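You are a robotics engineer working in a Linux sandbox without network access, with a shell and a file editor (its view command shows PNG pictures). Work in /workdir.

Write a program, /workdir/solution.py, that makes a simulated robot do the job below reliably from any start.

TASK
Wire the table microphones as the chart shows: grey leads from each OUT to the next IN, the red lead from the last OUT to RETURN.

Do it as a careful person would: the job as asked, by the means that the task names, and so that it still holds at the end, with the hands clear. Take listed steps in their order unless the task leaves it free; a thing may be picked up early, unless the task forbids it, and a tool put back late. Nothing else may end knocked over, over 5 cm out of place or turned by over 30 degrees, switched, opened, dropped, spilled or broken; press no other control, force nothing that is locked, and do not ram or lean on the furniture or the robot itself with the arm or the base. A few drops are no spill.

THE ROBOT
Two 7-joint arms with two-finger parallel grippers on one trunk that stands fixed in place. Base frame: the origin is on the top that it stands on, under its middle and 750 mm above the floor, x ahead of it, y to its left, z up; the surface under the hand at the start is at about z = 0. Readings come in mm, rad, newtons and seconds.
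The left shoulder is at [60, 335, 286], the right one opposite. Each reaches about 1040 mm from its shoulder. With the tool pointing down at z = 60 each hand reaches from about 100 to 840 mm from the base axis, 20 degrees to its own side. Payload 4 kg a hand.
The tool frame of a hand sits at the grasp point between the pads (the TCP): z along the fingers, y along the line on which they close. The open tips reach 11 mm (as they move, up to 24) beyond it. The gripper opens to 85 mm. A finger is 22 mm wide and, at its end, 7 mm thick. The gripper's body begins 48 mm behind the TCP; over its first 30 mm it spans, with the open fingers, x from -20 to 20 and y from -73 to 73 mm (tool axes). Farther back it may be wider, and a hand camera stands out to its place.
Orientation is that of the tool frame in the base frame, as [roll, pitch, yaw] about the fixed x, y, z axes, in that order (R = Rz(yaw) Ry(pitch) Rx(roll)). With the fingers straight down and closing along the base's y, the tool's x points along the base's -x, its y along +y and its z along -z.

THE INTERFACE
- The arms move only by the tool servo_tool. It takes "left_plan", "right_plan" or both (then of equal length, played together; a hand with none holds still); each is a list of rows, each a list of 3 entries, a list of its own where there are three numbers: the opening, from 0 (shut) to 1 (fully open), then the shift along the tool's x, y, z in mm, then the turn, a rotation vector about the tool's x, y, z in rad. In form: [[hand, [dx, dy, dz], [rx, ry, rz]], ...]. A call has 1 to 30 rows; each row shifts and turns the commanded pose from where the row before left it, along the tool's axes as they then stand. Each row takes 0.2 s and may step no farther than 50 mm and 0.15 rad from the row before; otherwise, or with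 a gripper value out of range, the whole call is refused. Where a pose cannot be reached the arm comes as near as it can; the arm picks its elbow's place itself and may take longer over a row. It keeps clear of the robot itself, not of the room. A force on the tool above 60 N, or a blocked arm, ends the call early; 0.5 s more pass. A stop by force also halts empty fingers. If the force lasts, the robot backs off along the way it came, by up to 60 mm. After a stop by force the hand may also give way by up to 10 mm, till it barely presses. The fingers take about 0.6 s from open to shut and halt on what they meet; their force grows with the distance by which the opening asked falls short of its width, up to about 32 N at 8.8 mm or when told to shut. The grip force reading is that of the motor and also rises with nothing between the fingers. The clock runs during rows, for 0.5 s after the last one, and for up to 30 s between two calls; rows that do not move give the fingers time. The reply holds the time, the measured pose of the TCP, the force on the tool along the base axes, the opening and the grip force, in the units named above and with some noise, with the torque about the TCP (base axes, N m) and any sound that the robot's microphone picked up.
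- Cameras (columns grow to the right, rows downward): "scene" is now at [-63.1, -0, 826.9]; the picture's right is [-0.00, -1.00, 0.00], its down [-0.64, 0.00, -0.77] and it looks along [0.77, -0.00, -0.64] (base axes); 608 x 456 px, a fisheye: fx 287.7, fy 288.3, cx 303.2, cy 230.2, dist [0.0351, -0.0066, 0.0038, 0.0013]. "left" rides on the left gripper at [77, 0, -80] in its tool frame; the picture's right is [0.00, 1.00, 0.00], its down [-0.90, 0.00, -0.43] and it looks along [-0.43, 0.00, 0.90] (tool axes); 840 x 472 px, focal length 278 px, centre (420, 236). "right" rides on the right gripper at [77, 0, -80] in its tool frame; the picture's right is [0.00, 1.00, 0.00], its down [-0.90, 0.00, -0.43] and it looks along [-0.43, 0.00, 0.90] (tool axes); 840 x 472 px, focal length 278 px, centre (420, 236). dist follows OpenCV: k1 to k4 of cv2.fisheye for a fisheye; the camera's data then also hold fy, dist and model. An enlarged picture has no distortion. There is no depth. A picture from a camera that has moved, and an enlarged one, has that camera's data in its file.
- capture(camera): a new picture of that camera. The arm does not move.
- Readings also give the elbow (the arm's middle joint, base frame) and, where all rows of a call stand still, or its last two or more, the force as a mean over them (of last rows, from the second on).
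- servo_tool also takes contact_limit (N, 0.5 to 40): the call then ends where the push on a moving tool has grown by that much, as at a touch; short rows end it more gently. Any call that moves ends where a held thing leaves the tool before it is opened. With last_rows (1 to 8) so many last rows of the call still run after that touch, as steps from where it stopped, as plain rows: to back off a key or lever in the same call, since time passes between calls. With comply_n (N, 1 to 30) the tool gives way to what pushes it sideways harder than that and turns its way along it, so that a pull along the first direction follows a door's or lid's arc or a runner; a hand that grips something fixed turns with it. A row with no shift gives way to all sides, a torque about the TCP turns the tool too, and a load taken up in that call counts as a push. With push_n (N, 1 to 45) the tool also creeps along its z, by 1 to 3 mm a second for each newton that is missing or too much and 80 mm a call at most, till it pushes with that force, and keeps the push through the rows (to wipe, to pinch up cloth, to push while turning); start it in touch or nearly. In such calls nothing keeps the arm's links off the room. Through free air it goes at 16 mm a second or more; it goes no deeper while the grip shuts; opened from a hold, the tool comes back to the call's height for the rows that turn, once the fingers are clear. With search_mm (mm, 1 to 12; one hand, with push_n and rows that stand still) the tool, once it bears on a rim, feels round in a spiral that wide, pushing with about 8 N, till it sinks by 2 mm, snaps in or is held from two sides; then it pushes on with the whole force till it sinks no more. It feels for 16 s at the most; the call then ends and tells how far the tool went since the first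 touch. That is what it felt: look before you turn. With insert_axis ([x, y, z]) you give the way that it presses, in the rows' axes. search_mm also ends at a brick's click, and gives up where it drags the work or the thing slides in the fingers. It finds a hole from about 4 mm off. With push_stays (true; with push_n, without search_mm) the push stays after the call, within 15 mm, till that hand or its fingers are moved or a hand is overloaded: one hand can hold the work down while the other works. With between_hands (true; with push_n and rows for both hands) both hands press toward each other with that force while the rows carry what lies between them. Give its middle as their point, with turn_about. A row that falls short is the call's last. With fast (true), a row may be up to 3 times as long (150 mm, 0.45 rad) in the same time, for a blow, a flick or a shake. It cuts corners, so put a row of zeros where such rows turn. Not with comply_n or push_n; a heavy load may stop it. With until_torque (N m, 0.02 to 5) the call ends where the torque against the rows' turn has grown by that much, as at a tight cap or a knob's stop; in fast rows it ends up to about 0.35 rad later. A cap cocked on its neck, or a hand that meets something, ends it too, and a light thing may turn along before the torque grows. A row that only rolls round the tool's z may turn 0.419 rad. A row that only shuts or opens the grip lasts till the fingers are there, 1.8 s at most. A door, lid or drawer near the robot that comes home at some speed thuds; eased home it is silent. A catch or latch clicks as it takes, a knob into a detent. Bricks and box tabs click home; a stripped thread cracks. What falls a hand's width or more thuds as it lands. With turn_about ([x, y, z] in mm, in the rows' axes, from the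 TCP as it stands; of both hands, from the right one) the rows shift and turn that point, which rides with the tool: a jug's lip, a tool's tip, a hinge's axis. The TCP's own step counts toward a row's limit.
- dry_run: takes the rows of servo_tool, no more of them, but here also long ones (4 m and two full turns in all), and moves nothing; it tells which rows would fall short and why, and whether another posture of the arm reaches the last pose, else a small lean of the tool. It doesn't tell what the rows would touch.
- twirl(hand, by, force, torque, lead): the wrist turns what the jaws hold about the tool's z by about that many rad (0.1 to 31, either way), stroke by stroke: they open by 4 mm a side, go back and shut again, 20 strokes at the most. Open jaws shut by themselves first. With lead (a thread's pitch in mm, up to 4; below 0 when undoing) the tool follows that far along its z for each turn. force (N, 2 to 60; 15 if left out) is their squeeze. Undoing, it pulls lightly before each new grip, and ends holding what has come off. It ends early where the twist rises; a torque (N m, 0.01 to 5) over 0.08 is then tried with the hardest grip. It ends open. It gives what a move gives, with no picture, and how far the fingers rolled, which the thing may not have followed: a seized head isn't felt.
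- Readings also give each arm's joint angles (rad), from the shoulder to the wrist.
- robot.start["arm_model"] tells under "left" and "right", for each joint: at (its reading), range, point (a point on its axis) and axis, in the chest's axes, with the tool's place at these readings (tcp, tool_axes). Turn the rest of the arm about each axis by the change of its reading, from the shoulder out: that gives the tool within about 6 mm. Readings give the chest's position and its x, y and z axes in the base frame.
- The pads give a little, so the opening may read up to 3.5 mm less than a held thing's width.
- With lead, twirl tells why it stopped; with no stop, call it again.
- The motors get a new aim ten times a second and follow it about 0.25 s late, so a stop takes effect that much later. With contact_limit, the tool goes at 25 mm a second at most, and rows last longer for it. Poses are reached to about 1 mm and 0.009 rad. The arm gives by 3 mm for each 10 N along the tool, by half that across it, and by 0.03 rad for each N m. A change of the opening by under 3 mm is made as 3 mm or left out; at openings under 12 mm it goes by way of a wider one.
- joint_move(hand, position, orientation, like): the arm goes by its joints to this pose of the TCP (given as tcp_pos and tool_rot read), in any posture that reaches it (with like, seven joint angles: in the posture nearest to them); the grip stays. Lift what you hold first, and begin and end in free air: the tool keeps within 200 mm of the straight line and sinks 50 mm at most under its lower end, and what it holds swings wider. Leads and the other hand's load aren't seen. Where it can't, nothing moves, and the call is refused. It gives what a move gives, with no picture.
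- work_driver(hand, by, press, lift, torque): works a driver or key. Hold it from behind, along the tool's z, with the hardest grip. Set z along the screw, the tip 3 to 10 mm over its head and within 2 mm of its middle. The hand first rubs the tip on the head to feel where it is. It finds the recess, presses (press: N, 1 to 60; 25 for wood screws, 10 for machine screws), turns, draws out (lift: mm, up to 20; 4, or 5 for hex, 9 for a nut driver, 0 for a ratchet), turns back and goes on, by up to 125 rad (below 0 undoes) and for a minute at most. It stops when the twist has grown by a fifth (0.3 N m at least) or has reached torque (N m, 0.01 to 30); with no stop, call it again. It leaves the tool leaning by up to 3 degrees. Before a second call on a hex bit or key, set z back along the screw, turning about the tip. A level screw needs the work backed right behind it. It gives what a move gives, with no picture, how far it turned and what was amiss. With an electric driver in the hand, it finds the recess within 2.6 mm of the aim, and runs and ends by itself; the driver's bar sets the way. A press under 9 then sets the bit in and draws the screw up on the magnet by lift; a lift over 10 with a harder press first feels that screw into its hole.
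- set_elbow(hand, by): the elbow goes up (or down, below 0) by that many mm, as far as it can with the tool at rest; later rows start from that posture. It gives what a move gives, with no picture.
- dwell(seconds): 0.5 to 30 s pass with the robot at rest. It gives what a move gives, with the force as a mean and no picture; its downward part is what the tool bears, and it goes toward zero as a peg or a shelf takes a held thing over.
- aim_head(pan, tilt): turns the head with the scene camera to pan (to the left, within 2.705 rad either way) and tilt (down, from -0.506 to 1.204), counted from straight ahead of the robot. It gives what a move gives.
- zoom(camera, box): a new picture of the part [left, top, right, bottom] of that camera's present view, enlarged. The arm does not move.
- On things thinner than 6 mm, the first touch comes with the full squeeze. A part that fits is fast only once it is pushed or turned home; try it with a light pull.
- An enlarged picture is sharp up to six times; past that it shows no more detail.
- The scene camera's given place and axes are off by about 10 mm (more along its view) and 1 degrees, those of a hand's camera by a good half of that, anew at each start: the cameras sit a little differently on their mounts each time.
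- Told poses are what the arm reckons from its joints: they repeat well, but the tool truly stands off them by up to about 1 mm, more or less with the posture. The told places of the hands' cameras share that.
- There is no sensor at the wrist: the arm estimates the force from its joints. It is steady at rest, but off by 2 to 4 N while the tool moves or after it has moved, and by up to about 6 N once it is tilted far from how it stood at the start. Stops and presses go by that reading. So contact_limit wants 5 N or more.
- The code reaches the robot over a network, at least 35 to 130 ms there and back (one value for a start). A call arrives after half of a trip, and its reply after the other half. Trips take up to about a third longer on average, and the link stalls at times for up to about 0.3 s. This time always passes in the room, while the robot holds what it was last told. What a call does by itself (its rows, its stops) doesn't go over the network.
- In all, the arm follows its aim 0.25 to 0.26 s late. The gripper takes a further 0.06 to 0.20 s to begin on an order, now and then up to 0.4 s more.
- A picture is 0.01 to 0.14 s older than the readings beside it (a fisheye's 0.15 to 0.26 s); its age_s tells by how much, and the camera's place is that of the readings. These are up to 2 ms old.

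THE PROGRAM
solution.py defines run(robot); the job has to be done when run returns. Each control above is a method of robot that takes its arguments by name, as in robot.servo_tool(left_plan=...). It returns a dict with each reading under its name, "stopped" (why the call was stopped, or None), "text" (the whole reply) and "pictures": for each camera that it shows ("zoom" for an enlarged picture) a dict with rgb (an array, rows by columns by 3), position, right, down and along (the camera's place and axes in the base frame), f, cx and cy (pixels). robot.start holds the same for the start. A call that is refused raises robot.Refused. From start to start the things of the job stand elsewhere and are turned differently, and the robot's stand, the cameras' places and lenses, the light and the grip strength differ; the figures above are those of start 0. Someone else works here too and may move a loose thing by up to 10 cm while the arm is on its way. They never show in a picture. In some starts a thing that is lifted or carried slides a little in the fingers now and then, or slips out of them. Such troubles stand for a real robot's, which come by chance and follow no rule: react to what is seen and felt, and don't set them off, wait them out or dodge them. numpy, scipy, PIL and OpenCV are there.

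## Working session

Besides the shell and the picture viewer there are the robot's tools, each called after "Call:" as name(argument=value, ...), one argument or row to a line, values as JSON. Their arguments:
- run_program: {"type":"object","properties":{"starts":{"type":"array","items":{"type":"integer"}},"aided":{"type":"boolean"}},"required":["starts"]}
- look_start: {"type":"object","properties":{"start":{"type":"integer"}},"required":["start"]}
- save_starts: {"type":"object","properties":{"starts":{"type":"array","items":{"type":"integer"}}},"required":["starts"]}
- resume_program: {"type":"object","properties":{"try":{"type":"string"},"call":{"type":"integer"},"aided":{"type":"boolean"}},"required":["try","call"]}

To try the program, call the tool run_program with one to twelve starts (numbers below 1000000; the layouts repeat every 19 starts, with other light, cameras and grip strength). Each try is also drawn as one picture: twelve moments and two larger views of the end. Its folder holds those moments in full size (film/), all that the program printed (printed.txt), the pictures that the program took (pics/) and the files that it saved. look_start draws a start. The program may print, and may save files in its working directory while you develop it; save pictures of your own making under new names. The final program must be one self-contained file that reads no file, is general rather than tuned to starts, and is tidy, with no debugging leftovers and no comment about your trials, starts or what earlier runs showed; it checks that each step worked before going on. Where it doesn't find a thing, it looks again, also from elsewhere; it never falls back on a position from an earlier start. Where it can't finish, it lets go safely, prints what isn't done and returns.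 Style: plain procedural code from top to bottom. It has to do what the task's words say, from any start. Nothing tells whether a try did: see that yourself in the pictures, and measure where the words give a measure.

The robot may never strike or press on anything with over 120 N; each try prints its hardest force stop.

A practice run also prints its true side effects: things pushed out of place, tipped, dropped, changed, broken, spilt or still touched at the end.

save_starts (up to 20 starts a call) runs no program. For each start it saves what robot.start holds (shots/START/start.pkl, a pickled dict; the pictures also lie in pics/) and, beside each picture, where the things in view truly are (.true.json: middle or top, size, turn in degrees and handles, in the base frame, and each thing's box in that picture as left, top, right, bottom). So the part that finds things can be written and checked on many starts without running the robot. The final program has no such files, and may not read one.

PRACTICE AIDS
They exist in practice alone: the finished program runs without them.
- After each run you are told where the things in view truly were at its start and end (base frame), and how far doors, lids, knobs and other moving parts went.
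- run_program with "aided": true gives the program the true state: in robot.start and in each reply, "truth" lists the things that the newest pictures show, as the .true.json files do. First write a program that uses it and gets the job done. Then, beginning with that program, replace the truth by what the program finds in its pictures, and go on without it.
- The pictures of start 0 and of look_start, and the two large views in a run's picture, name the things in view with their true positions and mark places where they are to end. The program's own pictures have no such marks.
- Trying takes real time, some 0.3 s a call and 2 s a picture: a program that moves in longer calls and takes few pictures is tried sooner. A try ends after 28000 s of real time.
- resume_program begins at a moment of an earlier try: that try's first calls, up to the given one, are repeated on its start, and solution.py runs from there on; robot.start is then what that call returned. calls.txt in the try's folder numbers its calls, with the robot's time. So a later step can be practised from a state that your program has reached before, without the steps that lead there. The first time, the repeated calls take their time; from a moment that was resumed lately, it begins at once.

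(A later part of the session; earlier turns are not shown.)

```bash
cd /workdir && ls && wc -l src/*.py && cat src/40_job.py
```

```text
__pycache__
build.sh
dev
dump.py
pics
runs
shots
solution.py
src
start0
  251 src/10_head.py
  126 src/20_row.py
  160 src/25_leads.py
  264 src/30_move.py
  585 src/40_job.py
 1386 total


# ---------------------------------------------------------------- looking round

def seat_of(rig, socket, gap=0.0):
    """The pose of a plug that is home in this socket, or that many mm short of it."""
    return beyond(rig['boxes'][socket[0]], -BODY[0] - gap, socket_side(socket))


def row_of(rig):
    """The pose of the whole row of boxes: the middle of their fronts, heading into them."""
    places = np.array([rig['boxes'][name][:2] for name in BOXES])
    return np.r_[places.mean(0), bearing(places[2:].sum(0) - places[:2].sum(0)) + np.pi / 2]


def along_row(rig, place):
    """How far a place lies to the left of the row's middle."""
    return to_own(row_of(rig), [place[0], place[1], 0.0])[1]


def hands_for(rig, place):
    """The hands whose shoulders are on the leads' side of the row, the nearer one first."""
    nearest = sorted(HANDS, key=lambda hand: np.linalg.norm(shoulder_of(rig, hand)[:2] - place[:2]))
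    return [hand for hand in nearest if to_own(row_of(rig), shoulder_of(rig, hand))[0] < 0] or nearest


def locate_row(rig):
    """Lift both hands out of the head's sight and find the boxes roughly."""
    for hand in HANDS:
        now, aloft = stance_of(rig, hand), parking(rig, hand)
        move(rig, hand, [shifted(now, UP * max(aloft[2] - now[2], 0.0)), aloft])
    size = np.array(rig['robot'].start['pictures']['scene']['rgb'].shape[1::-1] * 2)
    for pan, tilt in ((0.0, 1.0), (-0.4, 0.9), (0.4, 0.9), (0.0, 0.7), (0.0, 1.2)):
        order(rig, 'aim_head', pan=pan, tilt=tilt)
        picture = rig['robot'].zoom(camera='scene', box=(size * [0.17, 0.13, 0.83, 0.79]).tolist())['pictures']['zoom']
        axes = np.array([picture['right'], picture['down'], picture['along']])
        boxes = find_row({'at': np.array(picture['position']), 'axes': axes, **lens_of(picture), 'rgb': picture['rgb']})
        if boxes:
            return boxes
    raise Miss('the microphones were not found')


def calibrate(rig, hand):
    """Learn how a hand's camera sits on its mount, over the table before the row."""
    if hand in rig['mount']:
        return
    park(rig, other(hand))
    row = row_of(rig)
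    for before, aside in ((200, 0), (230, 70), (200, -70)):
        travel(rig, hand, route(rig, hand, [np.r_[to_world(row, [-before, aside, 90]), row[2], 0, 0]]), 1.0, rest=3)
        picture = rig['robot'].zoom(camera=hand, box=[220, 230, 620, 455])['pictures']['zoom']
        mount = fit_camera_mount(picture, float(reading(rig, hand, 'grip_width')))
        if mount:
            rig['mount'][hand] = mount
            return
    raise Miss(f'the {hand} camera did not make out its fingers')


def review_box(rig, view, name, in_doubt):
    """Bring a box's pose up to date, and see whether the plugs that snapped into it are still there."""
    pose, plugged = rig['boxes'][name], [each for each in rig['snapped'] if each[0] == name]
    found = find_box(view, name, pose)
    if found is None:
        return
    for socket in plugged:
        seated = is_seated(view, colour_of(socket), beyond(found, -BODY[0], socket_side(socket)))
        if seated is not None:
            rig['seated'] = rig['seated'] | {socket} if seated else rig['seated'] - {socket}
    filled, moved = len(rig['seated'].intersection(plugged)), np.linalg.norm(found[:2] - pose[:2]) > 12
    if filled < 2 and (in_doubt or moved or not filled):
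        fitted = fit_box(view, name, found)
        rig['boxes'][name] = pose if fitted is None else fitted
    elif moved:
        rig['boxes'][name] = found


def survey(rig, socket, viewpoint):
    """Look from above at the table before a socket; gives a map of it and the view."""
    row = row_of(rig)
    ends = [socket] if colour_of(socket) == 'red' else [socket, partner_of(socket)]
    aside = np.clip(np.mean([along_row(rig, seat_of(rig, end)) for end in ends]), -190, 190)
    back, shift = VIEWPOINTS[viewpoint % len(VIEWPOINTS)]
    middle = np.array([-115.0 - back, np.clip(aside + shift, -230, 230), 0.0])
    camera = to_world(row, middle + [min(back, 60) - 135, 0, 400])
    stance = stance_with(CAMERA_AT, camera, row[2], 0.15 - min(back, 60) / 400)
    *spare, hand = hands_for(rig, stance)
    for each in (*spare, hand):
        calibrate(rig, each)
    park(rig, other(hand))
    homeward = direction(row[2] + np.pi / 2) * (along_row(rig, parking(rig, hand)) - middle[1])
    for share in (0.0, 0.1, 0.25, 0.45):
        way = route(rig, hand, [shifted(stance, share * homeward)])
        if way:
            break
        park(rig, hand)
    travel(rig, hand, way, 1.0, rest=2)
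    view = look(rig, hand, to_world(row, middle), 760)
    if spare:
        park(rig, hand)
    for name in BOXES:
        if abs(along_row(rig, rig['boxes'][name]) - middle[1]) < 280 and not back:
            review_box(rig, view, name, viewpoint > 0)
    return map_table(view, rig['boxes'], beyond(row, middle[0] - 200, middle[1] - 350), 420, 700), view


def loose_plugs(rig, colour, table, view):
    taken = [on_level(view, project(view, to_world(seat_of(rig, each), [-5, 0, SOCKET_HEIGHT])), LYING_HEIGHT)
             for each in rig['seated']]
    return [plug for plug in find_plugs(table, colour, ALL_ROUND)
            if all(np.linalg.norm(plug[:2] - place[:2]) > 16 for place in taken)]


def spare_link(table, plug, others):
    """How unlikely it is that a grey plug is joined to any of the others."""
    steps = follow_cable(table, 'grey', boot_of(plug), GREY_CABLE + 30)
    return min([link_cost(steps, each) for each in others] + [50.0])


def choose_plug(rig, socket, plugs, table, view):
    """The loose plug that belongs in this socket, the run of its cable, and whether the choice is beyond doubt.

    The plug is None where the run is seen but not the plug at its end. Gives None where neither is seen.
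    """
    colour, partner = colour_of(socket), partner_of(socket)
    plugs, lead = list(plugs), np.inf
    if colour == 'red':
        plugs.sort(key=lambda plug: np.linalg.norm(plug[:2] - seat_of(rig, socket)[:2]))
    elif partner not in rig['seated']:
        plugs.sort(key=lambda plug: np.sign(socket_side(socket)) * along_row(rig, plug))
    else:
        boot = boot_of(seat_of(rig, partner))
        boot[:2] = on_level(view, project(view, np.r_[boot[:2], SOCKET_HEIGHT]), LYING_HEIGHT)[:2]
        steps = follow_cable(table, colour, boot, GREY_CABLE + 30)
        plugs.sort(key=lambda plug: link_cost(steps, plug))
        costs = [link_cost(steps, plug) for plug in plugs] + [np.inf, np.inf]
        count = int(GREY_CABLE / CABLE_STEP) - 8
        if costs[0] > steps[count - 1][1][0] + 25 or costs[0] > 60:
            if steps[count - 1][1][0] > 35:
                return None
            return None, cable_run(steps, count)[::-1] + [0, 0, np.pi], False
        lead = costs[1] - costs[0]
        if lead < 15:
            lead += spare_link(table, plugs[0], plugs[2:]) - spare_link(table, plugs[1], plugs[2:])
            plugs[0] = plugs[0 if lead > 0 else 1]
    if not plugs:
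        return None
    return plugs[0], cable_of(table, colour, plugs[0], 260 if colour == 'red' else 140), abs(lead) > 8


def search(rig, socket, first):
    """Look from one viewpoint after another for a socket's lead; gives the map, the loose plugs and the choice."""
    for viewpoint in range(first, first + len(VIEWPOINTS)):
        table, view = survey(rig, socket, viewpoint)
        if socket != next_socket(rig):
            raise Miss('a plug has come out of its socket')
        loose = {colour: loose_plugs(rig, colour, table, view) for colour in ('grey', 'red')}
        choice = choose_plug(rig, socket, loose[colour_of(socket)], table, view)
        if choice:
            return table, loose, choice
    raise Miss('the lead was not found')


# ---------------------------------------------------------------- planning

def grasp_stance(plug, lean, height):
    """The stance whose finger tips hold a plug at this pose, their lowest corner at this height."""
    tips = to_world(plug, [4 * lean - 7, 0, height + 11 * abs(np.sin(lean))])
    return stance_with([0, 0, SHUT_TIP - 0.3], tips, plug[2], lean)


def grip_height(table, plug):
    """How high the finger tips stay at a plug: just over the table, or over a cable that lies beside it."""
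    return 4.6 if beside(table, 'taken', plug, 12, 21) > 0.04 else 1.8


def socket_stance(rig, socket, gap, lean, height):
    return grasp_stance(seat_of(rig, socket, gap), lean, height + SOCKET_HEIGHT - BODY[2])


def viewing_stance(rig, socket, lean):
    """Where the camera sees both sockets of the box between the open fingers."""
    return grasp_stance(beyond(rig['boxes'][socket[0]], -50), lean, 55.0)


def carrying(rig, socket, plug, lean, height):
    """The way of a held plug from the table to a little before its socket."""
    down, front = grasp_stance(plug, lean, height), socket_stance(rig, socket, FRONT_GAP, lean, height)
    return [down, shifted(down, UP * 48), shifted(front, UP * 24), front]


def insertion_works(rig, socket, plug, height):
    """Each hand and lean with room for the whole work on a plug, and the stances of that work."""
    balls = box_balls(rig)
    hands = hands_for(rig, beyond(rig['boxes'][socket[0]], 0, 8 * socket_side(socket)))
    for hand, lean in itertools.product(hands, (0.25, 0.1, 0.4, 0.0, 0.55, 0.7)):
        carry = carrying(rig, socket, plug, lean, height)
        work = chained(viewing_stance(rig, socket, lean),
                       [shifted(carry[0], UP * HOVER), *carry, socket_stance(rig, socket, -4.0, lean, height)])
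        if in_span(rig, hand, work) and clearance(balls, between(work[1:-1], 10.0, 0.1)) > 5:
            yield hand, lean, work


def holding_stances(rig, hand, socket, work):
    """Stances in which a hand's shut fingers bear on the socket's box, clear of the other's work; the best first."""
    box = rig['boxes'][socket[0]]
    balls = np.concatenate([box_balls(rig, solid=False), hand_balls(work[0]), hand_balls(work[-1])])
    tilts = ((0.0, 0.0), (0.2, 0.0), (0.35, 0.0), (0.0, 0.25), (0.0, -0.25))
    ranked = []
    for turn in np.arange(0, 2 * np.pi, np.pi / 4):
        scored = []
        for depth, side, (lean, roll) in itertools.product(range(20, 96, 15), range(-54, 55, 18), tilts):
            tips = to_world(box, [depth, side, BOX_TOP + 11 * np.sin(lean) + 7 * abs(np.sin(roll))])
            stance = stance_with([0, 0, SHUT_TIP], tips, box[2] + turn, lean, roll)
            foot = to_own(box, tips + BOX_TOP * tool_axes(stance)[:, 2])
            if 15 < foot[0] < 100 and abs(foot[1]) < 56 and in_span(rig, hand, [stance]):
                strain = max(abs(winding_at(rig, hand, stance) - np.pi) - 2.2, 0.55 - wrist_bend(rig, hand, stance), 0)
                room = clearance(balls, [stance, shifted(stance, UP * 25)]) if strain < 0.3 else 0.0
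                if room > 6:
                    scored.append((abs(side - socket_side(socket)) / 8 + 10 * (lean + abs(roll)) + 30 * strain
                                   - min(room, 12), stance))
        ranked += sorted(scored, key=lambda each: each[0])[:1]
    return [stance for _, stance in sorted(ranked, key=lambda each: each[0])
            if clearance(hand_balls(stance), between(work, 15.0, 0.1)) > 5]


def plan_insertion(rig, socket, plug, height):
    """How one hand gets this plug home while the other holds the box, or None."""
    for hand, lean, work in insertion_works(rig, socket, plug, height):
        way = route(rig, hand, work)
        for hold in holding_stances(rig, other(hand), socket, work) if way else ():
            manner = socket, hand, lean, round(hold[3] - rig['boxes'][socket[0]][2], 1)
            hold_way = manner not in rig['barred'] and route(rig, other(hand), [shifted(hold, UP * 25), hold], way)
            if hold_way and reachable(rig, (hand, way), (other(hand), [*hold_way, shifted(hold_way[-1], -UP * 25)]),
                                      (hand, chained(way[-1], work[1:]))):
                return {'hand': hand, 'lean': lean, 'height': height, 'way': way, 'hover': work[1],
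                        'hold': hold, 'hold way': hold_way, 'manner': manner}
    return None


def plan_shift(rig, start, goal, height, lift, turns):
    """How a hand takes a plug or a cable at one pose and lays it down at another, or None."""
    balls = box_balls(rig)
    for lean, turn, hand in itertools.product((0.1, -0.15, 0.4, -0.4, 0.65), turns, hands_for(rig, start)):
        first, last = [grasp_stance(pose + [0, 0, turn], lean, height) for pose in (start, goal)]
        work = chained(shifted(first, UP * HOVER), [first, shifted(first, UP * lift), shifted(last, UP * lift),
                                                    last, shifted(last, UP * HOVER)])
        if in_span(rig, hand, work) and clearance(balls, between(work, 10.0, 0.1)) > 5:
            way = route(rig, hand, work)
            if way:
                return {'hand': hand, 'lean': lean, 'height': height, 'way': way, 'work': work}
    return None


def has_slack(rig, socket, place, behind):
    """Whether the point of this socket's cable that is so far behind its plug can be brought to a place."""
    partner = partner_of(socket)
    return (colour_of(socket) == 'red' or partner not in rig['seated']
            or np.linalg.norm((place - boot_of(seat_of(rig, partner)))[:2]) < GREY_CABLE - behind - 40)


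def plan_fetching(rig, socket, table, plug, height):
    """How a hand lays the plug at a place from which, give or take a little, it can be taken and pushed in, or None."""
    seat, inner = seat_of(rig, socket), -np.sign(socket_side(socket))
    places = [beyond(seat, -gap, inner * aside) for gap in (55, 40, 85, 120) for aside in (22, 0, -25)]
    places += [beyond(seat, -gap, inner * aside) for aside in (80, 140) for gap in (110, 160)]
    for place in sorted(places, key=lambda place: beside(table, 'taken', place, 0, 22) > 0.05):
        plan = has_slack(rig, socket, boot_of(place), 0) and plan_shift(rig, plug, place, height, 48.0, (0.0,))
        if plan and plan_insertion(rig, socket, beyond(place, -15), 1.8):
            return plan
    return None


def lies_before(rig, socket, plug):
    """Whether a loose plug would end up under the plug in this socket."""
    ahead, aside, _ = to_own(seat_of(rig, socket), plug * [1, 1, 0])
    return -60 < ahead < 13 and abs(aside) < 22


def plan_clearing(rig, table, plug, places, sockets):
    """How a hand lays a plug on the first of these places that is bare and not before the sockets, or None."""
    for place in places:
        if beside(table, 'taken', place, 0, 22) < 0.05 and not any(lies_before(rig, each, place) for each in sockets):
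            plan = plan_shift(rig, plug, place, grip_height(table, plug), 48.0, (0.0,))
            if plan:
                return plan
    return None


def plan_pull(rig, socket, table, run, lengths):
    """How a hand takes the cable as near its plug as it can and draws it back along itself, or None."""
    for index, length in itertools.product(range(7, len(run) - 4, 6), lengths):
        spot = np.r_[run[index, :2], bearing(run[index - 3] - run[index + 3])]
        goal = beyond(spot, -length)
        if beside(table, 'taken', spot, 5, 15) > 0.05 or beside(table, 'bulky', spot, 15, 24) > 0.03:
            continue
        plan = has_slack(rig, socket, goal, index * CABLE_STEP) and plan_shift(rig, spot, goal, 0.3, 5.0, (0.0, np.pi))
        if plan:
            return plan
    return None


# ---------------------------------------------------------------- handling

def hold_down(rig, hand, stance):
    move(rig, hand, [shifted(stance, UP * 6), shifted(stance, -UP * 8)], step=3.5, contact_limit=6)
    if abs(stance_of(rig, hand)[2] - stance[2]) > 4:
        raise Miss('the holding hand did not meet the top of the box')
    press(rig, hand, HOLD_FORCE, push_stays=True)


def measure_box(rig, hand, name):
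    view = look(rig, hand, to_world(rig['boxes'][name], [0, 0, SOCKET_HEIGHT]), 170)
    pose = fit_box(view, name, rig['boxes'][name])
    if pose is None:
        raise Miss(f'the sockets of {name} are not where they were')
    rig['boxes'][name] = pose


def shut_on(rig, hand, stance):
    """Go down to a stance at the table and shut the fingers; gives the width of what they hold."""
    move(rig, hand, [shifted(stance, UP * 18)], step=25.0)
    move(rig, hand, [stance], step=5.0, rest=1, contact_limit=8)
    short = stance_of(rig, hand)[2] - stance[2]
    if short > 3.0:
        raise Miss('the fingers met something on the way down')
    settle(rig, hand, shifted(stance, UP * short))
    set_fingers(rig, hand, 0.0)
    return reading(rig, hand, 'grip_width')


def pick_plug(rig, colour, plug, plan):
    """Look at the plug under the hand and shut the fingers on it; gives its pose and the height of the tips."""
    hand, lean, height = plan['hand'], plan['lean'], plan['height']
    view = look(rig, hand, to_world(plug, [-15, 0, LYING_HEIGHT]), 260)
    table = map_table(view, rig['boxes'], beyond(plug, -90, -60), 150, 120)
    near = [each for each in find_plugs(table, colour, np.arange(-0.4, 0.41, 0.04))
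            if np.linalg.norm(each[:2] - plug[:2]) < 15 and abs(wrap(each[2] - plug[2])) < 0.5]
    if not near:
        raise Miss('the plug is not where it was')
    plug = beyond(near[0], -3)
    down = grasp_stance(plug, lean, height)
    rig['snagged'] = True
    if is_covered(table, colour, near[0]):
        raise Miss('another lead lies over the plug')
    if not 14.0 < shut_on(rig, hand, down) < 16.5:
        raise Miss('the fingers did not shut on the flanks of the plug')
    rig['snagged'] = False
    return plug, height + stance_of(rig, hand)[2] - down[2]


def check_grip(rig, hand):
    if reading(rig, hand, 'grip_width') < 14:
        raise Miss('the plug slipped out of the fingers')


def has_snapped(rig):
    return 'snap' in str(rig['reply'].get('heard'))


def carry(rig, hand, stances):
    arrived = move(rig, hand, stances, step=15.0, rest=2)
    check_grip(rig, hand)
    if not arrived:
        raise Miss('the plug was held up on its way')


def push_home(rig, hand, socket, lean, height):
    """Feel the held plug's tip into the socket, then push till it snaps in.

    A plug that sits askew in the fingers wedges half way, and lifts the hand if it is nose down.
    The hand then tips about the socket's mouth, and keeps on that way while the plug gets farther.
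    Only a plug that is well in is pushed firmly, and none once the box has begun to slide.
    """
    near, home = [socket_stance(rig, socket, gap, lean, height) for gap in (TIP_END - BODY[0] + 5, 0.0)]
    inward, mouth = direction(home[3]), to_world(seat_of(rig, socket), [BODY[0], 0, SOCKET_HEIGHT])
    body_front = (mouth - home[:3]) @ tool_axes(home)
    balls = np.r_[box_balls(rig), hand_balls(stance_of(rig, other(hand)))]

    def gap_at(stance):
        return (mouth - stance[:3] - tool_axes(stance) @ body_front) @ inward

    move(rig, hand, [near], step=4.0, rest=1)
    settle(rig, hand, near)
    press(rig, hand, 10, search_mm=3, insert_axis=(inward @ tool_axes(near)).tolist())
    short, tip = gap_at(stance_of(rig, hand)), 0.0
    for count in range(6):
        start, before, firmly = stance_of(rig, hand), short, count > 3 or count > 0 and short <= 1.5
        if has_snapped(rig) or not -4 < short < (6 if firmly else 11):
            break
        move(rig, hand, [shifted(start, (short + 26) * inward)], step=1.6, contact_limit=30 if firmly else 20)
        if has_snapped(rig) or firmly and short <= 1.5:
            break
        check_grip(rig, hand)
        here = stance_of(rig, hand)
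        short = gap_at(here)
        tip = np.copysign(0.09, tip * (before - short - 0.5) if tip else here[2] - start[2])
        tipped = stance_with((mouth - here[:3]) @ tool_axes(here), mouth, here[3], here[4] + tip, here[5])
        if short > 1.5 and tipped[4] < 0.9 and clearance(balls, [tipped]) > 1:
            move(rig, hand, [tipped], rest=1)
    if not has_snapped(rig):
        raise Miss('the plug did not snap in')


def plug_in(rig, socket, plug, plan):
    """Hold the box down, take the plug and push it home. A manner in which the arms get stuck stays barred."""
    hand, lean = plan['hand'], plan['lean']
    rig['barred'].add(plan['manner'])
    travel(rig, hand, plan['way'], 1.0, rest=3)
    measure_box(rig, hand, socket[0])
    travel(rig, other(hand), plan['hold way'], 0.0)
    hold_down(rig, other(hand), plan['hold'])
    measure_box(rig, hand, socket[0])
    travel(rig, hand, chained(stance_of(rig, hand), [plan['hover']]), 0.3, rest=3)
    rig['barred'].remove(plan['manner'])
    plug, height = pick_plug(rig, colour_of(socket), plug, plan)
    rig['lay down'] = hand, [socket_stance(rig, socket, FRONT_GAP + 5, lean, height), grasp_stance(plug, lean, height)]
    carry(rig, hand, carrying(rig, socket, plug, lean, height)[1:])
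    push_home(rig, hand, socket, lean, height)
    rig['lay down'] = None
    rig['snapped'].add(socket)
    rig['seated'].add(socket)


def shift_plug(rig, colour, plug, plan):
    hand = plan['hand']
    travel(rig, hand, plan['way'], 0.3, rest=3)
    pick_plug(rig, colour, plug, plan)
    carry(rig, hand, [shifted(stance_of(rig, hand), UP * 48), plan['work'][3], shifted(plan['work'][4], UP * 12)])
    move(rig, hand, [plan['work'][4]], step=5.0, contact_limit=6)


def pull_cable(rig, plan):
    hand, work = plan['hand'], plan['work']
    travel(rig, hand, plan['way'], 0.25)
    if not 1.0 < shut_on(rig, hand, work[1]) < 11.0:
        raise Miss('the fingers did not get the cable')
    move(rig, hand, work[2:4], step=10.0, contact_limit=5)


def make_room(rig, socket):
    """Ease a box round a little where one of its sockets lies too close to the robot's post for a hand."""
    name, box = socket[0], rig['boxes'][socket[0]]
    hand, inner = hands_for(rig, box)[0], -np.sign(socket_side(socket))
    stroke = (28.0, 14.0, 0.0)[rig['eased'][name]]
    work = [stance_with([-11, 0, SHUT_TIP], to_world(box, [depth, inner * side, height]), box[2], 0.2)
            for depth, side, height in ((-10, 50, 90), (-10, 50, 46), (0, 50, 46), (stroke, 50 + stroke / 3, 46),
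                                        (stroke - 12, 50 + stroke / 3, 46), (stroke - 12, 50 + stroke / 3, 90))]
    way = route(rig, hand, work) if stroke else None
    travel(rig, hand, way, 0.0)
    rig['eased'][name] += 1
    if not move(rig, hand, work[1:2], step=8.0, contact_limit=8) or not move(rig, hand, work[2:4], step=3.0,
                                                                             contact_limit=25):
        raise Miss(f'{name} did not give way')
    move(rig, hand, work[4:], step=15.0)
    rig['boxes'][name] = beyond(box, 0.67 * stroke, 0.35 * inner * stroke) - [0, 0, inner * stroke / 165]
    travel(rig, hand, chained(stance_of(rig, hand), [viewing_stance(rig, socket, 0.2)]), 1.0, rest=3)
    measure_box(rig, hand, name)


def clear_away(rig):
    """Lay down a plug that is still held, and lift both hands off the work."""
    if rig['lay down']:
        hand, (out, down) = rig['lay down']
        rig['lay down'] = None
        if reading(rig, hand, 'grip_width') > 10:
            move(rig, hand, [out], step=6.0)
            move(rig, hand, [shifted(out, UP * 24), shifted(down, UP * 48), shifted(down, UP * 12)], step=15.0)
            move(rig, hand, [down], step=5.0, contact_limit=6)
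    for hand in HANDS:
        now = stance_of(rig, hand)
        if now[2] < 70:
            set_fingers(rig, hand, 0.32)
            move(rig, hand, [shifted(now, UP * 55 - 10 * direction(now[3]))], step=15.0)
    for hand in HANDS:
        now = stance_of(rig, hand)
        if clearance(box_balls(rig), [now]) < 6:
            move(rig, hand, [shifted(now, UP * 32)], step=12.0)


# ---------------------------------------------------------------- the job

def next_socket(rig):
    return next((socket for socket in rig['order'] if socket not in rig['seated']), None)


def sort_out(rig, go, viewpoint):
    """Lift a grey lead off another that it crosses, or else settle the order: the grey leads, then the red one.

    The grey ones are begun from the end where a lead lies on top. If none does, they are begun from the end that
    they must go to, so that no loose plug ends up under a seated one.
    """
    table, _ = survey(rig, SOCKETS[2], viewpoint)
    plugs = find_plugs(table, 'grey', ALL_ROUND)
    if not plugs:
        raise Miss('no grey plug is in sight')
    offset = (np.mean([along_row(rig, plug) for plug in plugs])
              - np.mean([along_row(rig, seat_of(rig, socket)) for socket in SOCKETS[:6]]))
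    backward, pair = offset > 20, crossed_pair(table, plugs)
    if pair:
        (upper, lower), middles, can_undo = pair
        aside = -45 * np.sign(to_own(lower, upper * [1, 1, 0])[1])
        places = [beyond(lower, -back, aside) for back in (10, 35, 55)]
        plan = can_undo and go < 4 and plan_clearing(rig, table, upper, places, SOCKETS)
        if plan:
            return shift_plug(rig, 'grey', upper, plan)
        backward = along_row(rig, middles[0]) < along_row(rig, middles[1])
    rig['order'] = (SOCKETS[5::-1] if backward else SOCKETS[:6]) + SOCKETS[6:]


def serve(rig, socket, go, viewpoint):
    """One go at a socket: plug in the lead that belongs there, or take a step toward that."""
    colour = colour_of(socket)
    table, loose, (plug, run, certain) = search(rig, socket, viewpoint)
    snagged, rig['snagged'] = rig['snagged'], False
    if plug is None or snagged or is_covered(table, colour, plug) or beside(table, 'bulky', plug, 15, 22) > 0.1:
        plan = plan_pull(rig, socket, table, run, (55, 35))
        if plan:
            return pull_cable(rig, plan)
    if plug is None:
        raise Miss('the plug is hidden and its cable out of reach')

    for its_colour, stray in [(each, stray) for each in loose for stray in loose[each] if stray is not plug]:
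        spots = to_world(np.r_[stray[:2], seat_of(rig, socket)[2]], corners(SET_BACK[its_colour], (-50, 50), [0]))
        plan = (go < 4 and lies_before(rig, socket, stray)
                and plan_clearing(rig, table, stray, spots + [0, 0, stray[2]], rig['seated'] | {socket}))
        if plan:
            return shift_plug(rig, its_colour, stray, plan)

    height = grip_height(table, plug)
    rig['doubts'] = 0 if certain else rig['doubts'] + 1
    plan = rig['doubts'] not in (1, 2) and plan_insertion(rig, socket, plug, height)
    if plan:
        return plug_in(rig, socket, plug, plan)
    rig['barred'].clear()
    front = seat_of(rig, socket, FRONT_GAP)
    if np.linalg.norm(front[:2]) < 140 and not plan_insertion(rig, socket, front, height):
        return make_room(rig, socket)
    plan = plan_fetching(rig, socket, table, plug, height)
    if plan:
        return shift_plug(rig, colour, plug, plan)
    plan = plan_pull(rig, socket, table, run, (100, 55, 35))
    if plan:
        return pull_cable(rig, plan)
    raise Miss('the lead lies where no hand can take it')


def wire(rig):
    """Serve the sockets one by one, till a last look along the row finds every plug in."""
    goes, misses = dict.fromkeys((*SOCKETS, None), 0), 0
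    while goes[next_socket(rig)] < 22:
        socket = next_socket(rig)
        goes[socket] += 1
        try:
            clear_away(rig)
            for hand in HANDS:
                unflip(rig, hand)
            if not rig['order']:
                sort_out(rig, goes[socket], misses)
            elif socket:
                serve(rig, socket, goes[socket], misses)
            else:
                survey(rig, SOCKETS[0], 0)
                survey(rig, SOCKETS[5], 0)
                if next_socket(rig) is None:
                    return
            misses = 0
        except (Miss, rig['robot'].Refused) as miss:
            print(*(socket or ['Looking round']), '-', miss)
            misses += 1


def run(robot):
    rig = {'robot': robot, 'reply': robot.start, 'opening': dict.fromkeys(HANDS, 1.0), 'mount': {}, 'boxes': {},
           'order': (), 'snapped': set(), 'seated': set(), 'lay down': None, 'snagged': False, 'doubts': 0,
           'way back': dict.fromkeys(HANDS, ()), 'barred': set(), 'eased': dict.fromkeys(BOXES, 0)}
    try:
        rig['boxes'] = locate_row(rig)
        wire(rig)
        clear_away(rig)
        for hand in HANDS:
            park(rig, hand)
    except (Miss, robot.Refused) as miss:
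        print('Stopped -', miss)
    left = [' '.join(socket) for socket in SOCKETS if socket not in rig['seated']]
    print('Not plugged in: ' + ', '.join(left) if left else 'All eight plugs are in.')
```

```bash
cd /workdir && cat src/30_move.py
```

```text
# ---------------------------------------------------------------- moving the arms

def other(hand):
    return HANDS[1 - HANDS.index(hand)]


def order(rig, control, **arguments):
    rig['reply'] = getattr(rig['robot'], control)(**arguments)
    return rig['reply']


def reading(rig, hand, name):
    return np.array(rig['reply'][hand + '_' + name], float)


def stance_of(rig, hand):
    axes = Rotation.from_euler('xyz', reading(rig, hand, 'tool_rot')).as_matrix()
    heading, roll, pitch = Rotation.from_matrix(axes * [-1.0, 1.0, -1.0]).as_euler('ZXY')
    return np.r_[reading(rig, hand, 'tcp_pos'), heading, -pitch, roll]


def between(stances, step, turn):
    """The stances with as many between them as keep each step this small."""
    steps = [stances[0]]
    for start, end in zip(stances, stances[1:]):
        count = max(np.linalg.norm((end - start)[:3]) / step, np.abs(end - start)[3:].sum() / turn, 1)
        steps += list(np.linspace(start, end, int(np.ceil(count)) + 1)[1:])
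    return steps


def rows_for(stances, opening):
    rows = []
    for start, end in zip(stances, stances[1:]):
        back = tool_axes(start).T
        rows.append([opening, (back @ (end - start)[:3]).tolist(),
                     Rotation.from_matrix(back @ tool_axes(end)).as_rotvec().tolist()])
    return rows


def chained(start, stances):
    """The start and the stances after it, each turned to by the short way."""
    stances = np.array([start, *stances])
    stances[:, 3] = np.unwrap(stances[:, 3])
    return stances


def follow(rig, hand, way, step=45.0, rest=0, **options):
    """Go along a way that begins where the hand is, then rest for some rows; tells whether it got to the end."""
    steps = between(way, step, min(0.14, step / 150))
    rows = rows_for(steps + steps[-1:] * rest, rig['opening'][hand])
    for first in range(0, len(rows), 30):
        if order(rig, 'servo_tool', **{hand + '_plan': rows[first:first + 30]}, **options)['stopped']:
            return False
    return np.linalg.norm((stance_of(rig, hand) - way[-1])[:3]) < 12


def move(rig, hand, stances, **options):
    return follow(rig, hand, chained(stance_of(rig, hand), stances), **options)


def set_fingers(rig, hand, opening):
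    rig['opening'][hand] = opening
    order(rig, 'servo_tool', **{hand + '_plan': [[opening, [0, 0, 0], [0, 0, 0]]] * 2})


def press(rig, hand, force, **options):
    order(rig, 'servo_tool', **{hand + '_plan': [[0.0, [0, 0, 0], [0, 0, 0]]] * 5}, push_n=force, **options)


def settle(rig, hand, stance):
    """Work off what is left of the way to a stance."""
    for _ in range(4):
        now, goal = chained(stance_of(rig, hand), [stance])
        if np.linalg.norm((goal - now)[:3]) < 0.6:
            break
        move(rig, hand, [now + 0.6 * (goal - now)], rest=1)


def shoulder_of(rig, hand):
    start = rig['robot'].start
    return np.array(start['chest position']) + start['arm_model'][hand]['point'][1]


def arm_span(rig, hand, stance):
    """The way from the shoulder to the wrist."""
    return stance[:3] - WRIST * tool_axes(stance)[:, 2] - shoulder_of(rig, hand)


def in_span(rig, hand, stances):
    return all(245 < np.linalg.norm(arm_span(rig, hand, stance)) < 728 for stance in stances)


def cramp(rig, hand, stance):
    """By how much the wrist is too near: for the arm to fold, or for the elbow not to swing back into the room."""
    span = arm_span(rig, hand, stance)
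    return max(245 - np.linalg.norm(span), FOREARM - np.linalg.norm(span - UP * UPPER_ARM), 0.0)


def arm_bearing(rig, hand, stance):
    return bearing(arm_span(rig, hand, stance))


def wrist_bend(rig, hand, stance):
    """The angle between the forearm and the hand, with the elbow up. A nearly straight wrist moves wildly."""
    span = arm_span(rig, hand, stance)
    length = np.linalg.norm(span)
    droop = np.arccos(np.clip((length ** 2 + FOREARM ** 2 - UPPER_ARM ** 2) / (2 * length * FOREARM), -1, 1))
    slope = np.arcsin(span[2] / length) - droop
    return np.arccos((direction(bearing(span)) * np.cos(slope) + UP * np.sin(slope)) @ tool_axes(stance)[:, 2])


def winding_at(rig, hand, stance):
    """The hand's heading counted from the arm's. The wrist has its stops at none and at a full turn."""
    return (stance[3] - arm_bearing(rig, hand, stance)) % (2 * np.pi)


def windings(rig, hand, stances):
    """How far the wrist may be wound for these stances, the better choice first."""
    turns = np.unwrap([winding_at(rig, hand, stance) for stance in stances])
    middle, spread = (turns.max() + turns.min()) / 2 % (2 * np.pi), np.ptp(turns) / 2
    return [each for each in (middle, middle - 2 * np.pi * np.sign(middle - np.pi))
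            if abs(each - np.pi) + spread < np.pi + 0.6]


def wound(rig, hand):
    return np.pi - SIDE[hand] * reading(rig, hand, 'joint angles')[6]


def parking(rig, hand):
    """The hand's place aloft, with the wrist wound much as it is."""
    stance = np.array([430.0, SIDE[hand] * 260.0, 440.0, 0.0, 0.0, 0.0])
    stance[3] = arm_bearing(rig, hand, stance) + np.clip(wound(rig, hand), 1.0, 2 * np.pi - 1.0)
    return stance


def box_balls(rig, solid=True):
    """Balls (x, y, z, radius) that fill what stands on the boxes and, if solid, the boxes and their plugs."""
    balls = []
    for name, pose in rig['boxes'].items():
        side, depth = BOX_WIDTH[name] / 2, BOX_DEPTH[name]
        block = corners(np.linspace(0, depth, 11), np.linspace(-side, side, 13), np.linspace(10, BOX_TOP, 4))
        plugs = corners(np.arange(-40, 0, 6), [socket_side(each) for each in rig['seated'] if each[0] == name],
                        [SOCKET_HEIGHT]).reshape(-1, 3)
        rising = KNOB if name == 'CONTROL' else np.linspace(GOOSENECK[:-1], GOOSENECK[1:], 9).reshape(-1, 4)
        for points, radius in ((rising[:, :3], rising[:, 3]), (block, 0.0), (plugs, 5.0))[:3 if solid else 1]:
            balls.append(np.c_[to_world(pose, points), np.full(len(points), radius)])
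    return np.concatenate(balls)


def hand_balls(stance):
    balls = []
    for block in HAND_SHAPE:
        points = block[:3] + corners(*[np.linspace(-half, half, int(np.ceil(half / 6)) + 1) for half in block[3:6]])
        balls.append(np.c_[stance[:3] + points @ tool_axes(stance).T, np.full(len(points), block[6])])
    return np.concatenate(balls)


def clearance(balls, stances):
    """The least distance between the balls and a hand at these stances, up to 50 mm."""
    least = 50.0
    for stance in stances:
        own = (balls[:, :3] - stance[:3]) @ tool_axes(stance)
        near = (np.abs(own[:, :2]).max(1) < 190) & (own[:, 2] < 100)
        outside = np.maximum(np.abs(own[near, None] - HAND_SHAPE[:, :3]) - HAND_SHAPE[:, 3:6], 0.0)
        least = np.min(np.linalg.norm(outside, axis=-1) - HAND_SHAPE[:, 6] - balls[near, 3:], initial=least)
    return least


def ways_to(rig, hand, goal, winding, neighbour):
    """Ways from where the hand is to the goal, clear of the boxes and of the other hand; the shortest first."""
    start, goal = stance_of(rig, hand), goal.copy()
    aim = start[3] + arm_bearing(rig, hand, goal) - arm_bearing(rig, hand, start) + winding - wound(rig, hand)
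    goal[3] = aim + wrap(goal[3] - aim)
    ways = [[start, goal]]
    for end, shift in itertools.product((start, goal), corners(SIDESTEPS, SIDESTEPS, (20, 110, 230))):
        via = shifted(end, shift)
        via[3] += arm_bearing(rig, hand, via) - arm_bearing(rig, hand, end)
        if via[0] > 150 and via[2] < 470 and abs(via[1]) < max(abs(end[1]), 280) and in_span(rig, hand, [via]):
            ways.append([start, via, goal])
    balls = np.r_[box_balls(rig), hand_balls(neighbour)]
    ends = [(end, clearance(balls, [end])) for end in (start, goal)]
    tightest = max(cramp(rig, hand, start), cramp(rig, hand, goal)) + 5

    def is_free(stance):
        needed = min(33.0, *(room + 0.1 * np.linalg.norm((stance - end)[:3]) for end, room in ends)) - 3.0
        return cramp(rig, hand, stance) < tightest and clearance(balls, [stance]) > needed

    ways.sort(key=lambda way: np.linalg.norm(np.diff(way, axis=0)[:, :3], axis=1).sum())
    return (way for way in ways if all(is_free(stance) for stance in between(way, 20.0, 0.2)))


def reachable(rig, *legs):
    """Whether the arms can go these ways (hand, stances from where it is), one after the other."""
    plans = {hand: [] for hand, _ in legs}
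    for hand, way in legs:
        rows = rows_for(between(way, 700.0, 1.7), 0.3 if hand == legs[-1][0] else 0.0)
        for each, plan in plans.items():
            plan += rows if each == hand else [[0.0, [0, 0, 0], [0, 0, 0]]] * len(rows)
    try:
        return 'every row is in reach' in rig['robot'].dry_run(**{hand + '_plan': plans[hand] for hand in plans})
    except rig['robot'].Refused:
        return False


def route(rig, hand, work, before=None):
    """A way to the first of these stances from which the hand gets through them all, or None.

    The other hand stands still, or goes the way given as before.
    """
    legs = [(other(hand), before)] if before else []
    neighbour = before[-1] if before else stance_of(rig, other(hand))
    for winding in windings(rig, hand, work) if in_span(rig, hand, work) else ():
        for way in itertools.islice(ways_to(rig, hand, work[0], winding, neighbour), 3):
            if reachable(rig, *legs, (hand, [*way[:-1], *chained(way[-1], work[1:])])):
                return way
    return None


def travel(rig, hand, way, opening, rest=0):
    rig['opening'][hand] = opening
    if way is None or not follow(rig, hand, way, rest=rest):
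        raise Miss(f'the {hand} hand did not get through')
    rig['way back'][hand] = between(way, 45.0, 0.3)[::-1]


def try_parking(rig, hand):
    if np.linalg.norm((parking(rig, hand) - stance_of(rig, hand))[:3]) < 20:
        return True
    way = route(rig, hand, [parking(rig, hand)])
    return way is not None and follow(rig, hand, way)


def park(rig, hand):
    """Take a hand to its place aloft; if need be after the other hand, or else back by the way that it came."""
    if not try_parking(rig, hand):
        try_parking(rig, other(hand))
        if not try_parking(rig, hand):
            travel(rig, hand, chained(stance_of(rig, hand), rig['way back'][hand]), rig['opening'][hand])


def unflip(rig, hand):
    """Give an arm its usual posture if its first joint is turned round, where it has little play."""
    joints = reading(rig, hand, 'joint angles')
    if abs(joints[0]) > 2.0:
        park(rig, hand)
        order(rig, 'joint_move', hand=hand, position=reading(rig, hand, 'tcp_pos').tolist(),
              orientation=reading(rig, hand, 'tool_rot').tolist(),
              like=[0.0, 0.2, 0.0, 1.4, 0.0, 1.5, reading(rig, hand, 'joint angles')[6]])


def look(rig, hand, target, span):
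    """An enlarged picture that spans so many mm at the target, with the camera's place."""
    stance = stance_of(rig, hand)
    at, axes = rig['mount'][hand]
    view = {'at': stance[:3] + tool_axes(stance) @ at, 'axes': axes @ tool_axes(stance).T}
    whole = rig['robot'].start['pictures'][hand]
    size = np.array(whole['rgb'].shape[1::-1], float)
    middle = project({**view, 'f': whole['f'], 'centre': size / 2}, target)
    part = size * np.clip(whole['f'] * span / ((target - view['at']) @ view['axes'][2]) / size[0], 1 / 6, 1)
    corner = np.clip(middle - part / 2, 0, size - part)
    picture = rig['robot'].zoom(camera=hand, box=[*corner, *(corner + part)])['pictures']['zoom']
    return {**view, **lens_of(picture), 'rgb': picture['rgb']}
```

```bash
cd /workdir && diff /tmp/40_job.bak src/40_job.py; ls runs/040_start106; grep -n "did not get through" runs/040_start106/log.txt | head -3; wc runs/040_start106/log.txt; cat dev/hooked.txt | tr '\n' ' '
```

```text
308c308
<     order(rig, 'servo_tool', **{hand + '_plan': [[0.0, [0, 0, 0], [0, 0, 0]]] * 5}, push_n=HOLD_FORCE, push_stays=True)
---
>     press(rig, hand, HOLD_FORCE, push_stays=True)
355a356,359
> def has_snapped(rig):
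>     return 'snap' in str(rig['reply'].get('heard'))
> 
> 
364c368
<     """Push the held plug into the socket till it snaps in.
---
>     """Feel the held plug's tip into the socket, then push till it snaps in.
370,371c374
<     short, tip = TIP_END - BODY[0] + 5, 0.0
<     near, home = [socket_stance(rig, socket, gap, lean, height) for gap in (short, 0.0)]
---
>     near, home = [socket_stance(rig, socket, gap, lean, height) for gap in (TIP_END - BODY[0] + 5, 0.0)]
374a378,381
> 
>     def gap_at(stance):
>         return (mouth - stance[:3] - tool_axes(stance) @ body_front) @ inward
> 
376a384,385
>     press(rig, hand, 10, search_mm=3, insert_axis=(inward @ tool_axes(near)).tolist())
>     short, tip = gap_at(stance_of(rig, hand)), 0.0
378,379c387,388
<         start, before, firmly = stance_of(rig, hand), short, count > 3 or short <= 1.5
<         if firmly and not -4 < short < 6:
---
>         start, before, firmly = stance_of(rig, hand), short, count > 3 or count > 0 and short <= 1.5
>         if has_snapped(rig) or not -4 < short < (6 if firmly else 11):
382,385c391
<         if 'snap' in str(rig['reply'].get('heard')):
<             return
<         check_grip(rig, hand)
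<         if short <= 1.5:
---
>         if has_snapped(rig) or firmly and short <= 1.5:
386a393
>         check_grip(rig, hand)
388c395
<         short = (mouth - here[:3] - tool_axes(here) @ body_front) @ inward
---
>         short = gap_at(here)
393c400,401
<     raise Miss('the plug did not snap in')
---
>     if not has_snapped(rig):
>         raise Miss('the plug did not snap in')
calls.txt
film
film.png
log.txt
pics
printed.txt
rigs.pkl
solution.py
views.pkl
589:< serve MISS the left hand did not get through
684:< serve MISS the left hand did not get through
  2030  38261 188594 runs/040_start106/log.txt
serve sort_out crossed_pair choose_plug plan_insertion plan_fetching plan_shift plan_clearing plan_pull hold_down route measure_box pick_plug push_home shift_plug pull_cable make_room clear_away is_covered find_plugs fit_box is_seated 
```

```bash
cd /workdir && sed -n 1,110p src/10_head.py
```

```text
"""Wire CONTROL, MIC 1, MIC 2 and MIC 3 into one ring.

For each socket one hand picks up the plug and pushes it in till it snaps,
while the other hand holds the box down. Lengths are in mm, angles in rad.
"""
import itertools

import cv2
import numpy as np
from scipy.spatial.transform import Rotation

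UP = np.array([0.0, 0.0, 1.0])
ALL_ROUND = np.arange(-np.pi, np.pi, np.pi / 18)
HANDS = ('left', 'right')
SIDE = {'left': 1.0, 'right': -1.0}
UPPER_ARM, FOREARM, WRIST = 421.0, 314.0, 310.0
SIDESTEPS = (-200, -110, -45, 0, 45, 110, 200)
HOVER = 60.0
FRONT_GAP = 30.0
HOLD_FORCE = 36
SET_BACK = {'grey': (-20, -55), 'red': (-110, -140, -55)}
VIEWPOINTS = ((0, 0), (0, 90), (120, 0), (0, -90), (0, 260), (0, -260))

# A box's own axes start on the table under the middle of its front: inward, left, up.
BOXES = ('CONTROL', 'MIC 1', 'MIC 2', 'MIC 3')
BOX_WIDTH = {'CONTROL': 160.0, 'MIC 1': 130.0, 'MIC 2': 130.0, 'MIC 3': 130.0}
BOX_DEPTH = {'CONTROL': 130.0, 'MIC 1': 116.0, 'MIC 2': 116.0, 'MIC 3': 116.0}
SOCKET_SIDE = {'CONTROL': 40.0, 'MIC 1': 33.0, 'MIC 2': 33.0, 'MIC 3': 33.0}
BOX_TOP = 66.0
LABEL_DEPTH = 44.0
SOCKET_HEIGHT = 30.0
SOCKET_FRAME = (11.6, 9.6)
SOCKET_HOLE = (6.5, 4.5)
GOOSENECK = np.array([[77, -24, 66, 9], [77, -24, 145, 6], [86, -24, 168, 6],
                      [130, -24, 218, 10], [150, -24, 235, 18]], float)
KNOB = np.array([[90, -40, 68, 17]], float)

# The sockets as the chart joins them; each lead joins two that follow each other.
SOCKETS = (('CONTROL', 'OUT'), ('MIC 1', 'IN'), ('MIC 1', 'OUT'), ('MIC 2', 'IN'),
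           ('MIC 2', 'OUT'), ('MIC 3', 'IN'), ('MIC 3', 'OUT'), ('CONTROL', 'RETURN'))

# A plug's own axes start in the middle of its body: toward the tip, left, up.
BODY = np.array([13.0, 7.5, 6.5])
TIP_END = 25.0
BOOT_END = -24.0
LYING_HEIGHT = 5.5
OWN_COLOUR = {'grey': 0.5, 'red': 0.3}
GREY_CABLE = 270.0
CABLE_STEP = 3.0

# The hand camera's nominal place and axes, and the finger tips, in the tool frame.
CAMERA_AT = np.array([77.0, 0.0, -80.0])
CAMERA_AXES = np.array([[0.0, 1.0, 0.0], [-0.9026, 0.0, -0.4305], [-0.4305, 0.0, 0.9026]])
OPEN_TIP = 10.5
SHUT_TIP = 23.3

# The hand as rounded blocks in the tool frame: middle, half sizes, rounding.
HAND_SHAPE = np.array([[0, 0, 2, 11, 20, 21, 0], [0, 0, -32, 16, 42, 18, 0], [0, 0, -72, 10, 58, 17, 10],
                       [0, 0, -230, 0, 0, 105, 44], [-44, 0, -101, 13, 15, 19, 0], [60, 0, -99, 37, 14, 16, 0],
                       [57, 0, -152, 13, 35, 6, 10]], float)


class Miss(Exception):
    """A step did not work; the hands clear away and the program looks again."""


# ---------------------------------------------------------------- the chart

def colour_of(socket):
    return 'red' if SOCKETS.index(socket) >= 6 else 'grey'


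def partner_of(socket):
    return SOCKETS[SOCKETS.index(socket) ^ 1]


def socket_side(socket):
    return SOCKET_SIDE[socket[0]] * (-1 if socket[1] == 'OUT' else 1)


# ---------------------------------------------------------------- geometry

def direction(angle):
    return np.array([np.cos(angle), np.sin(angle), 0.0])


def bearing(vector):
    return np.arctan2(vector[1], vector[0])


def wrap(angle):
    return (angle + np.pi) % (2 * np.pi) - np.pi


def turned(rotation_vector):
    return Rotation.from_rotvec(rotation_vector).as_matrix()


def to_world(pose, points):
    """Points given in the own axes of a thing that stands at pose (x, y, heading)."""
    return np.asarray(points, float) @ turned(UP * pose[2]).T + [pose[0], pose[1], 0.0]


def beyond(pose, ahead, left=0.0):
    return np.r_[to_world(pose, [ahead, left, 0.0])[:2], pose[2]]


def to_own(pose, points):
    return (np.asarray(points, float) - [pose[0], pose[1], 0.0]) @ turned(UP * pose[2])
```

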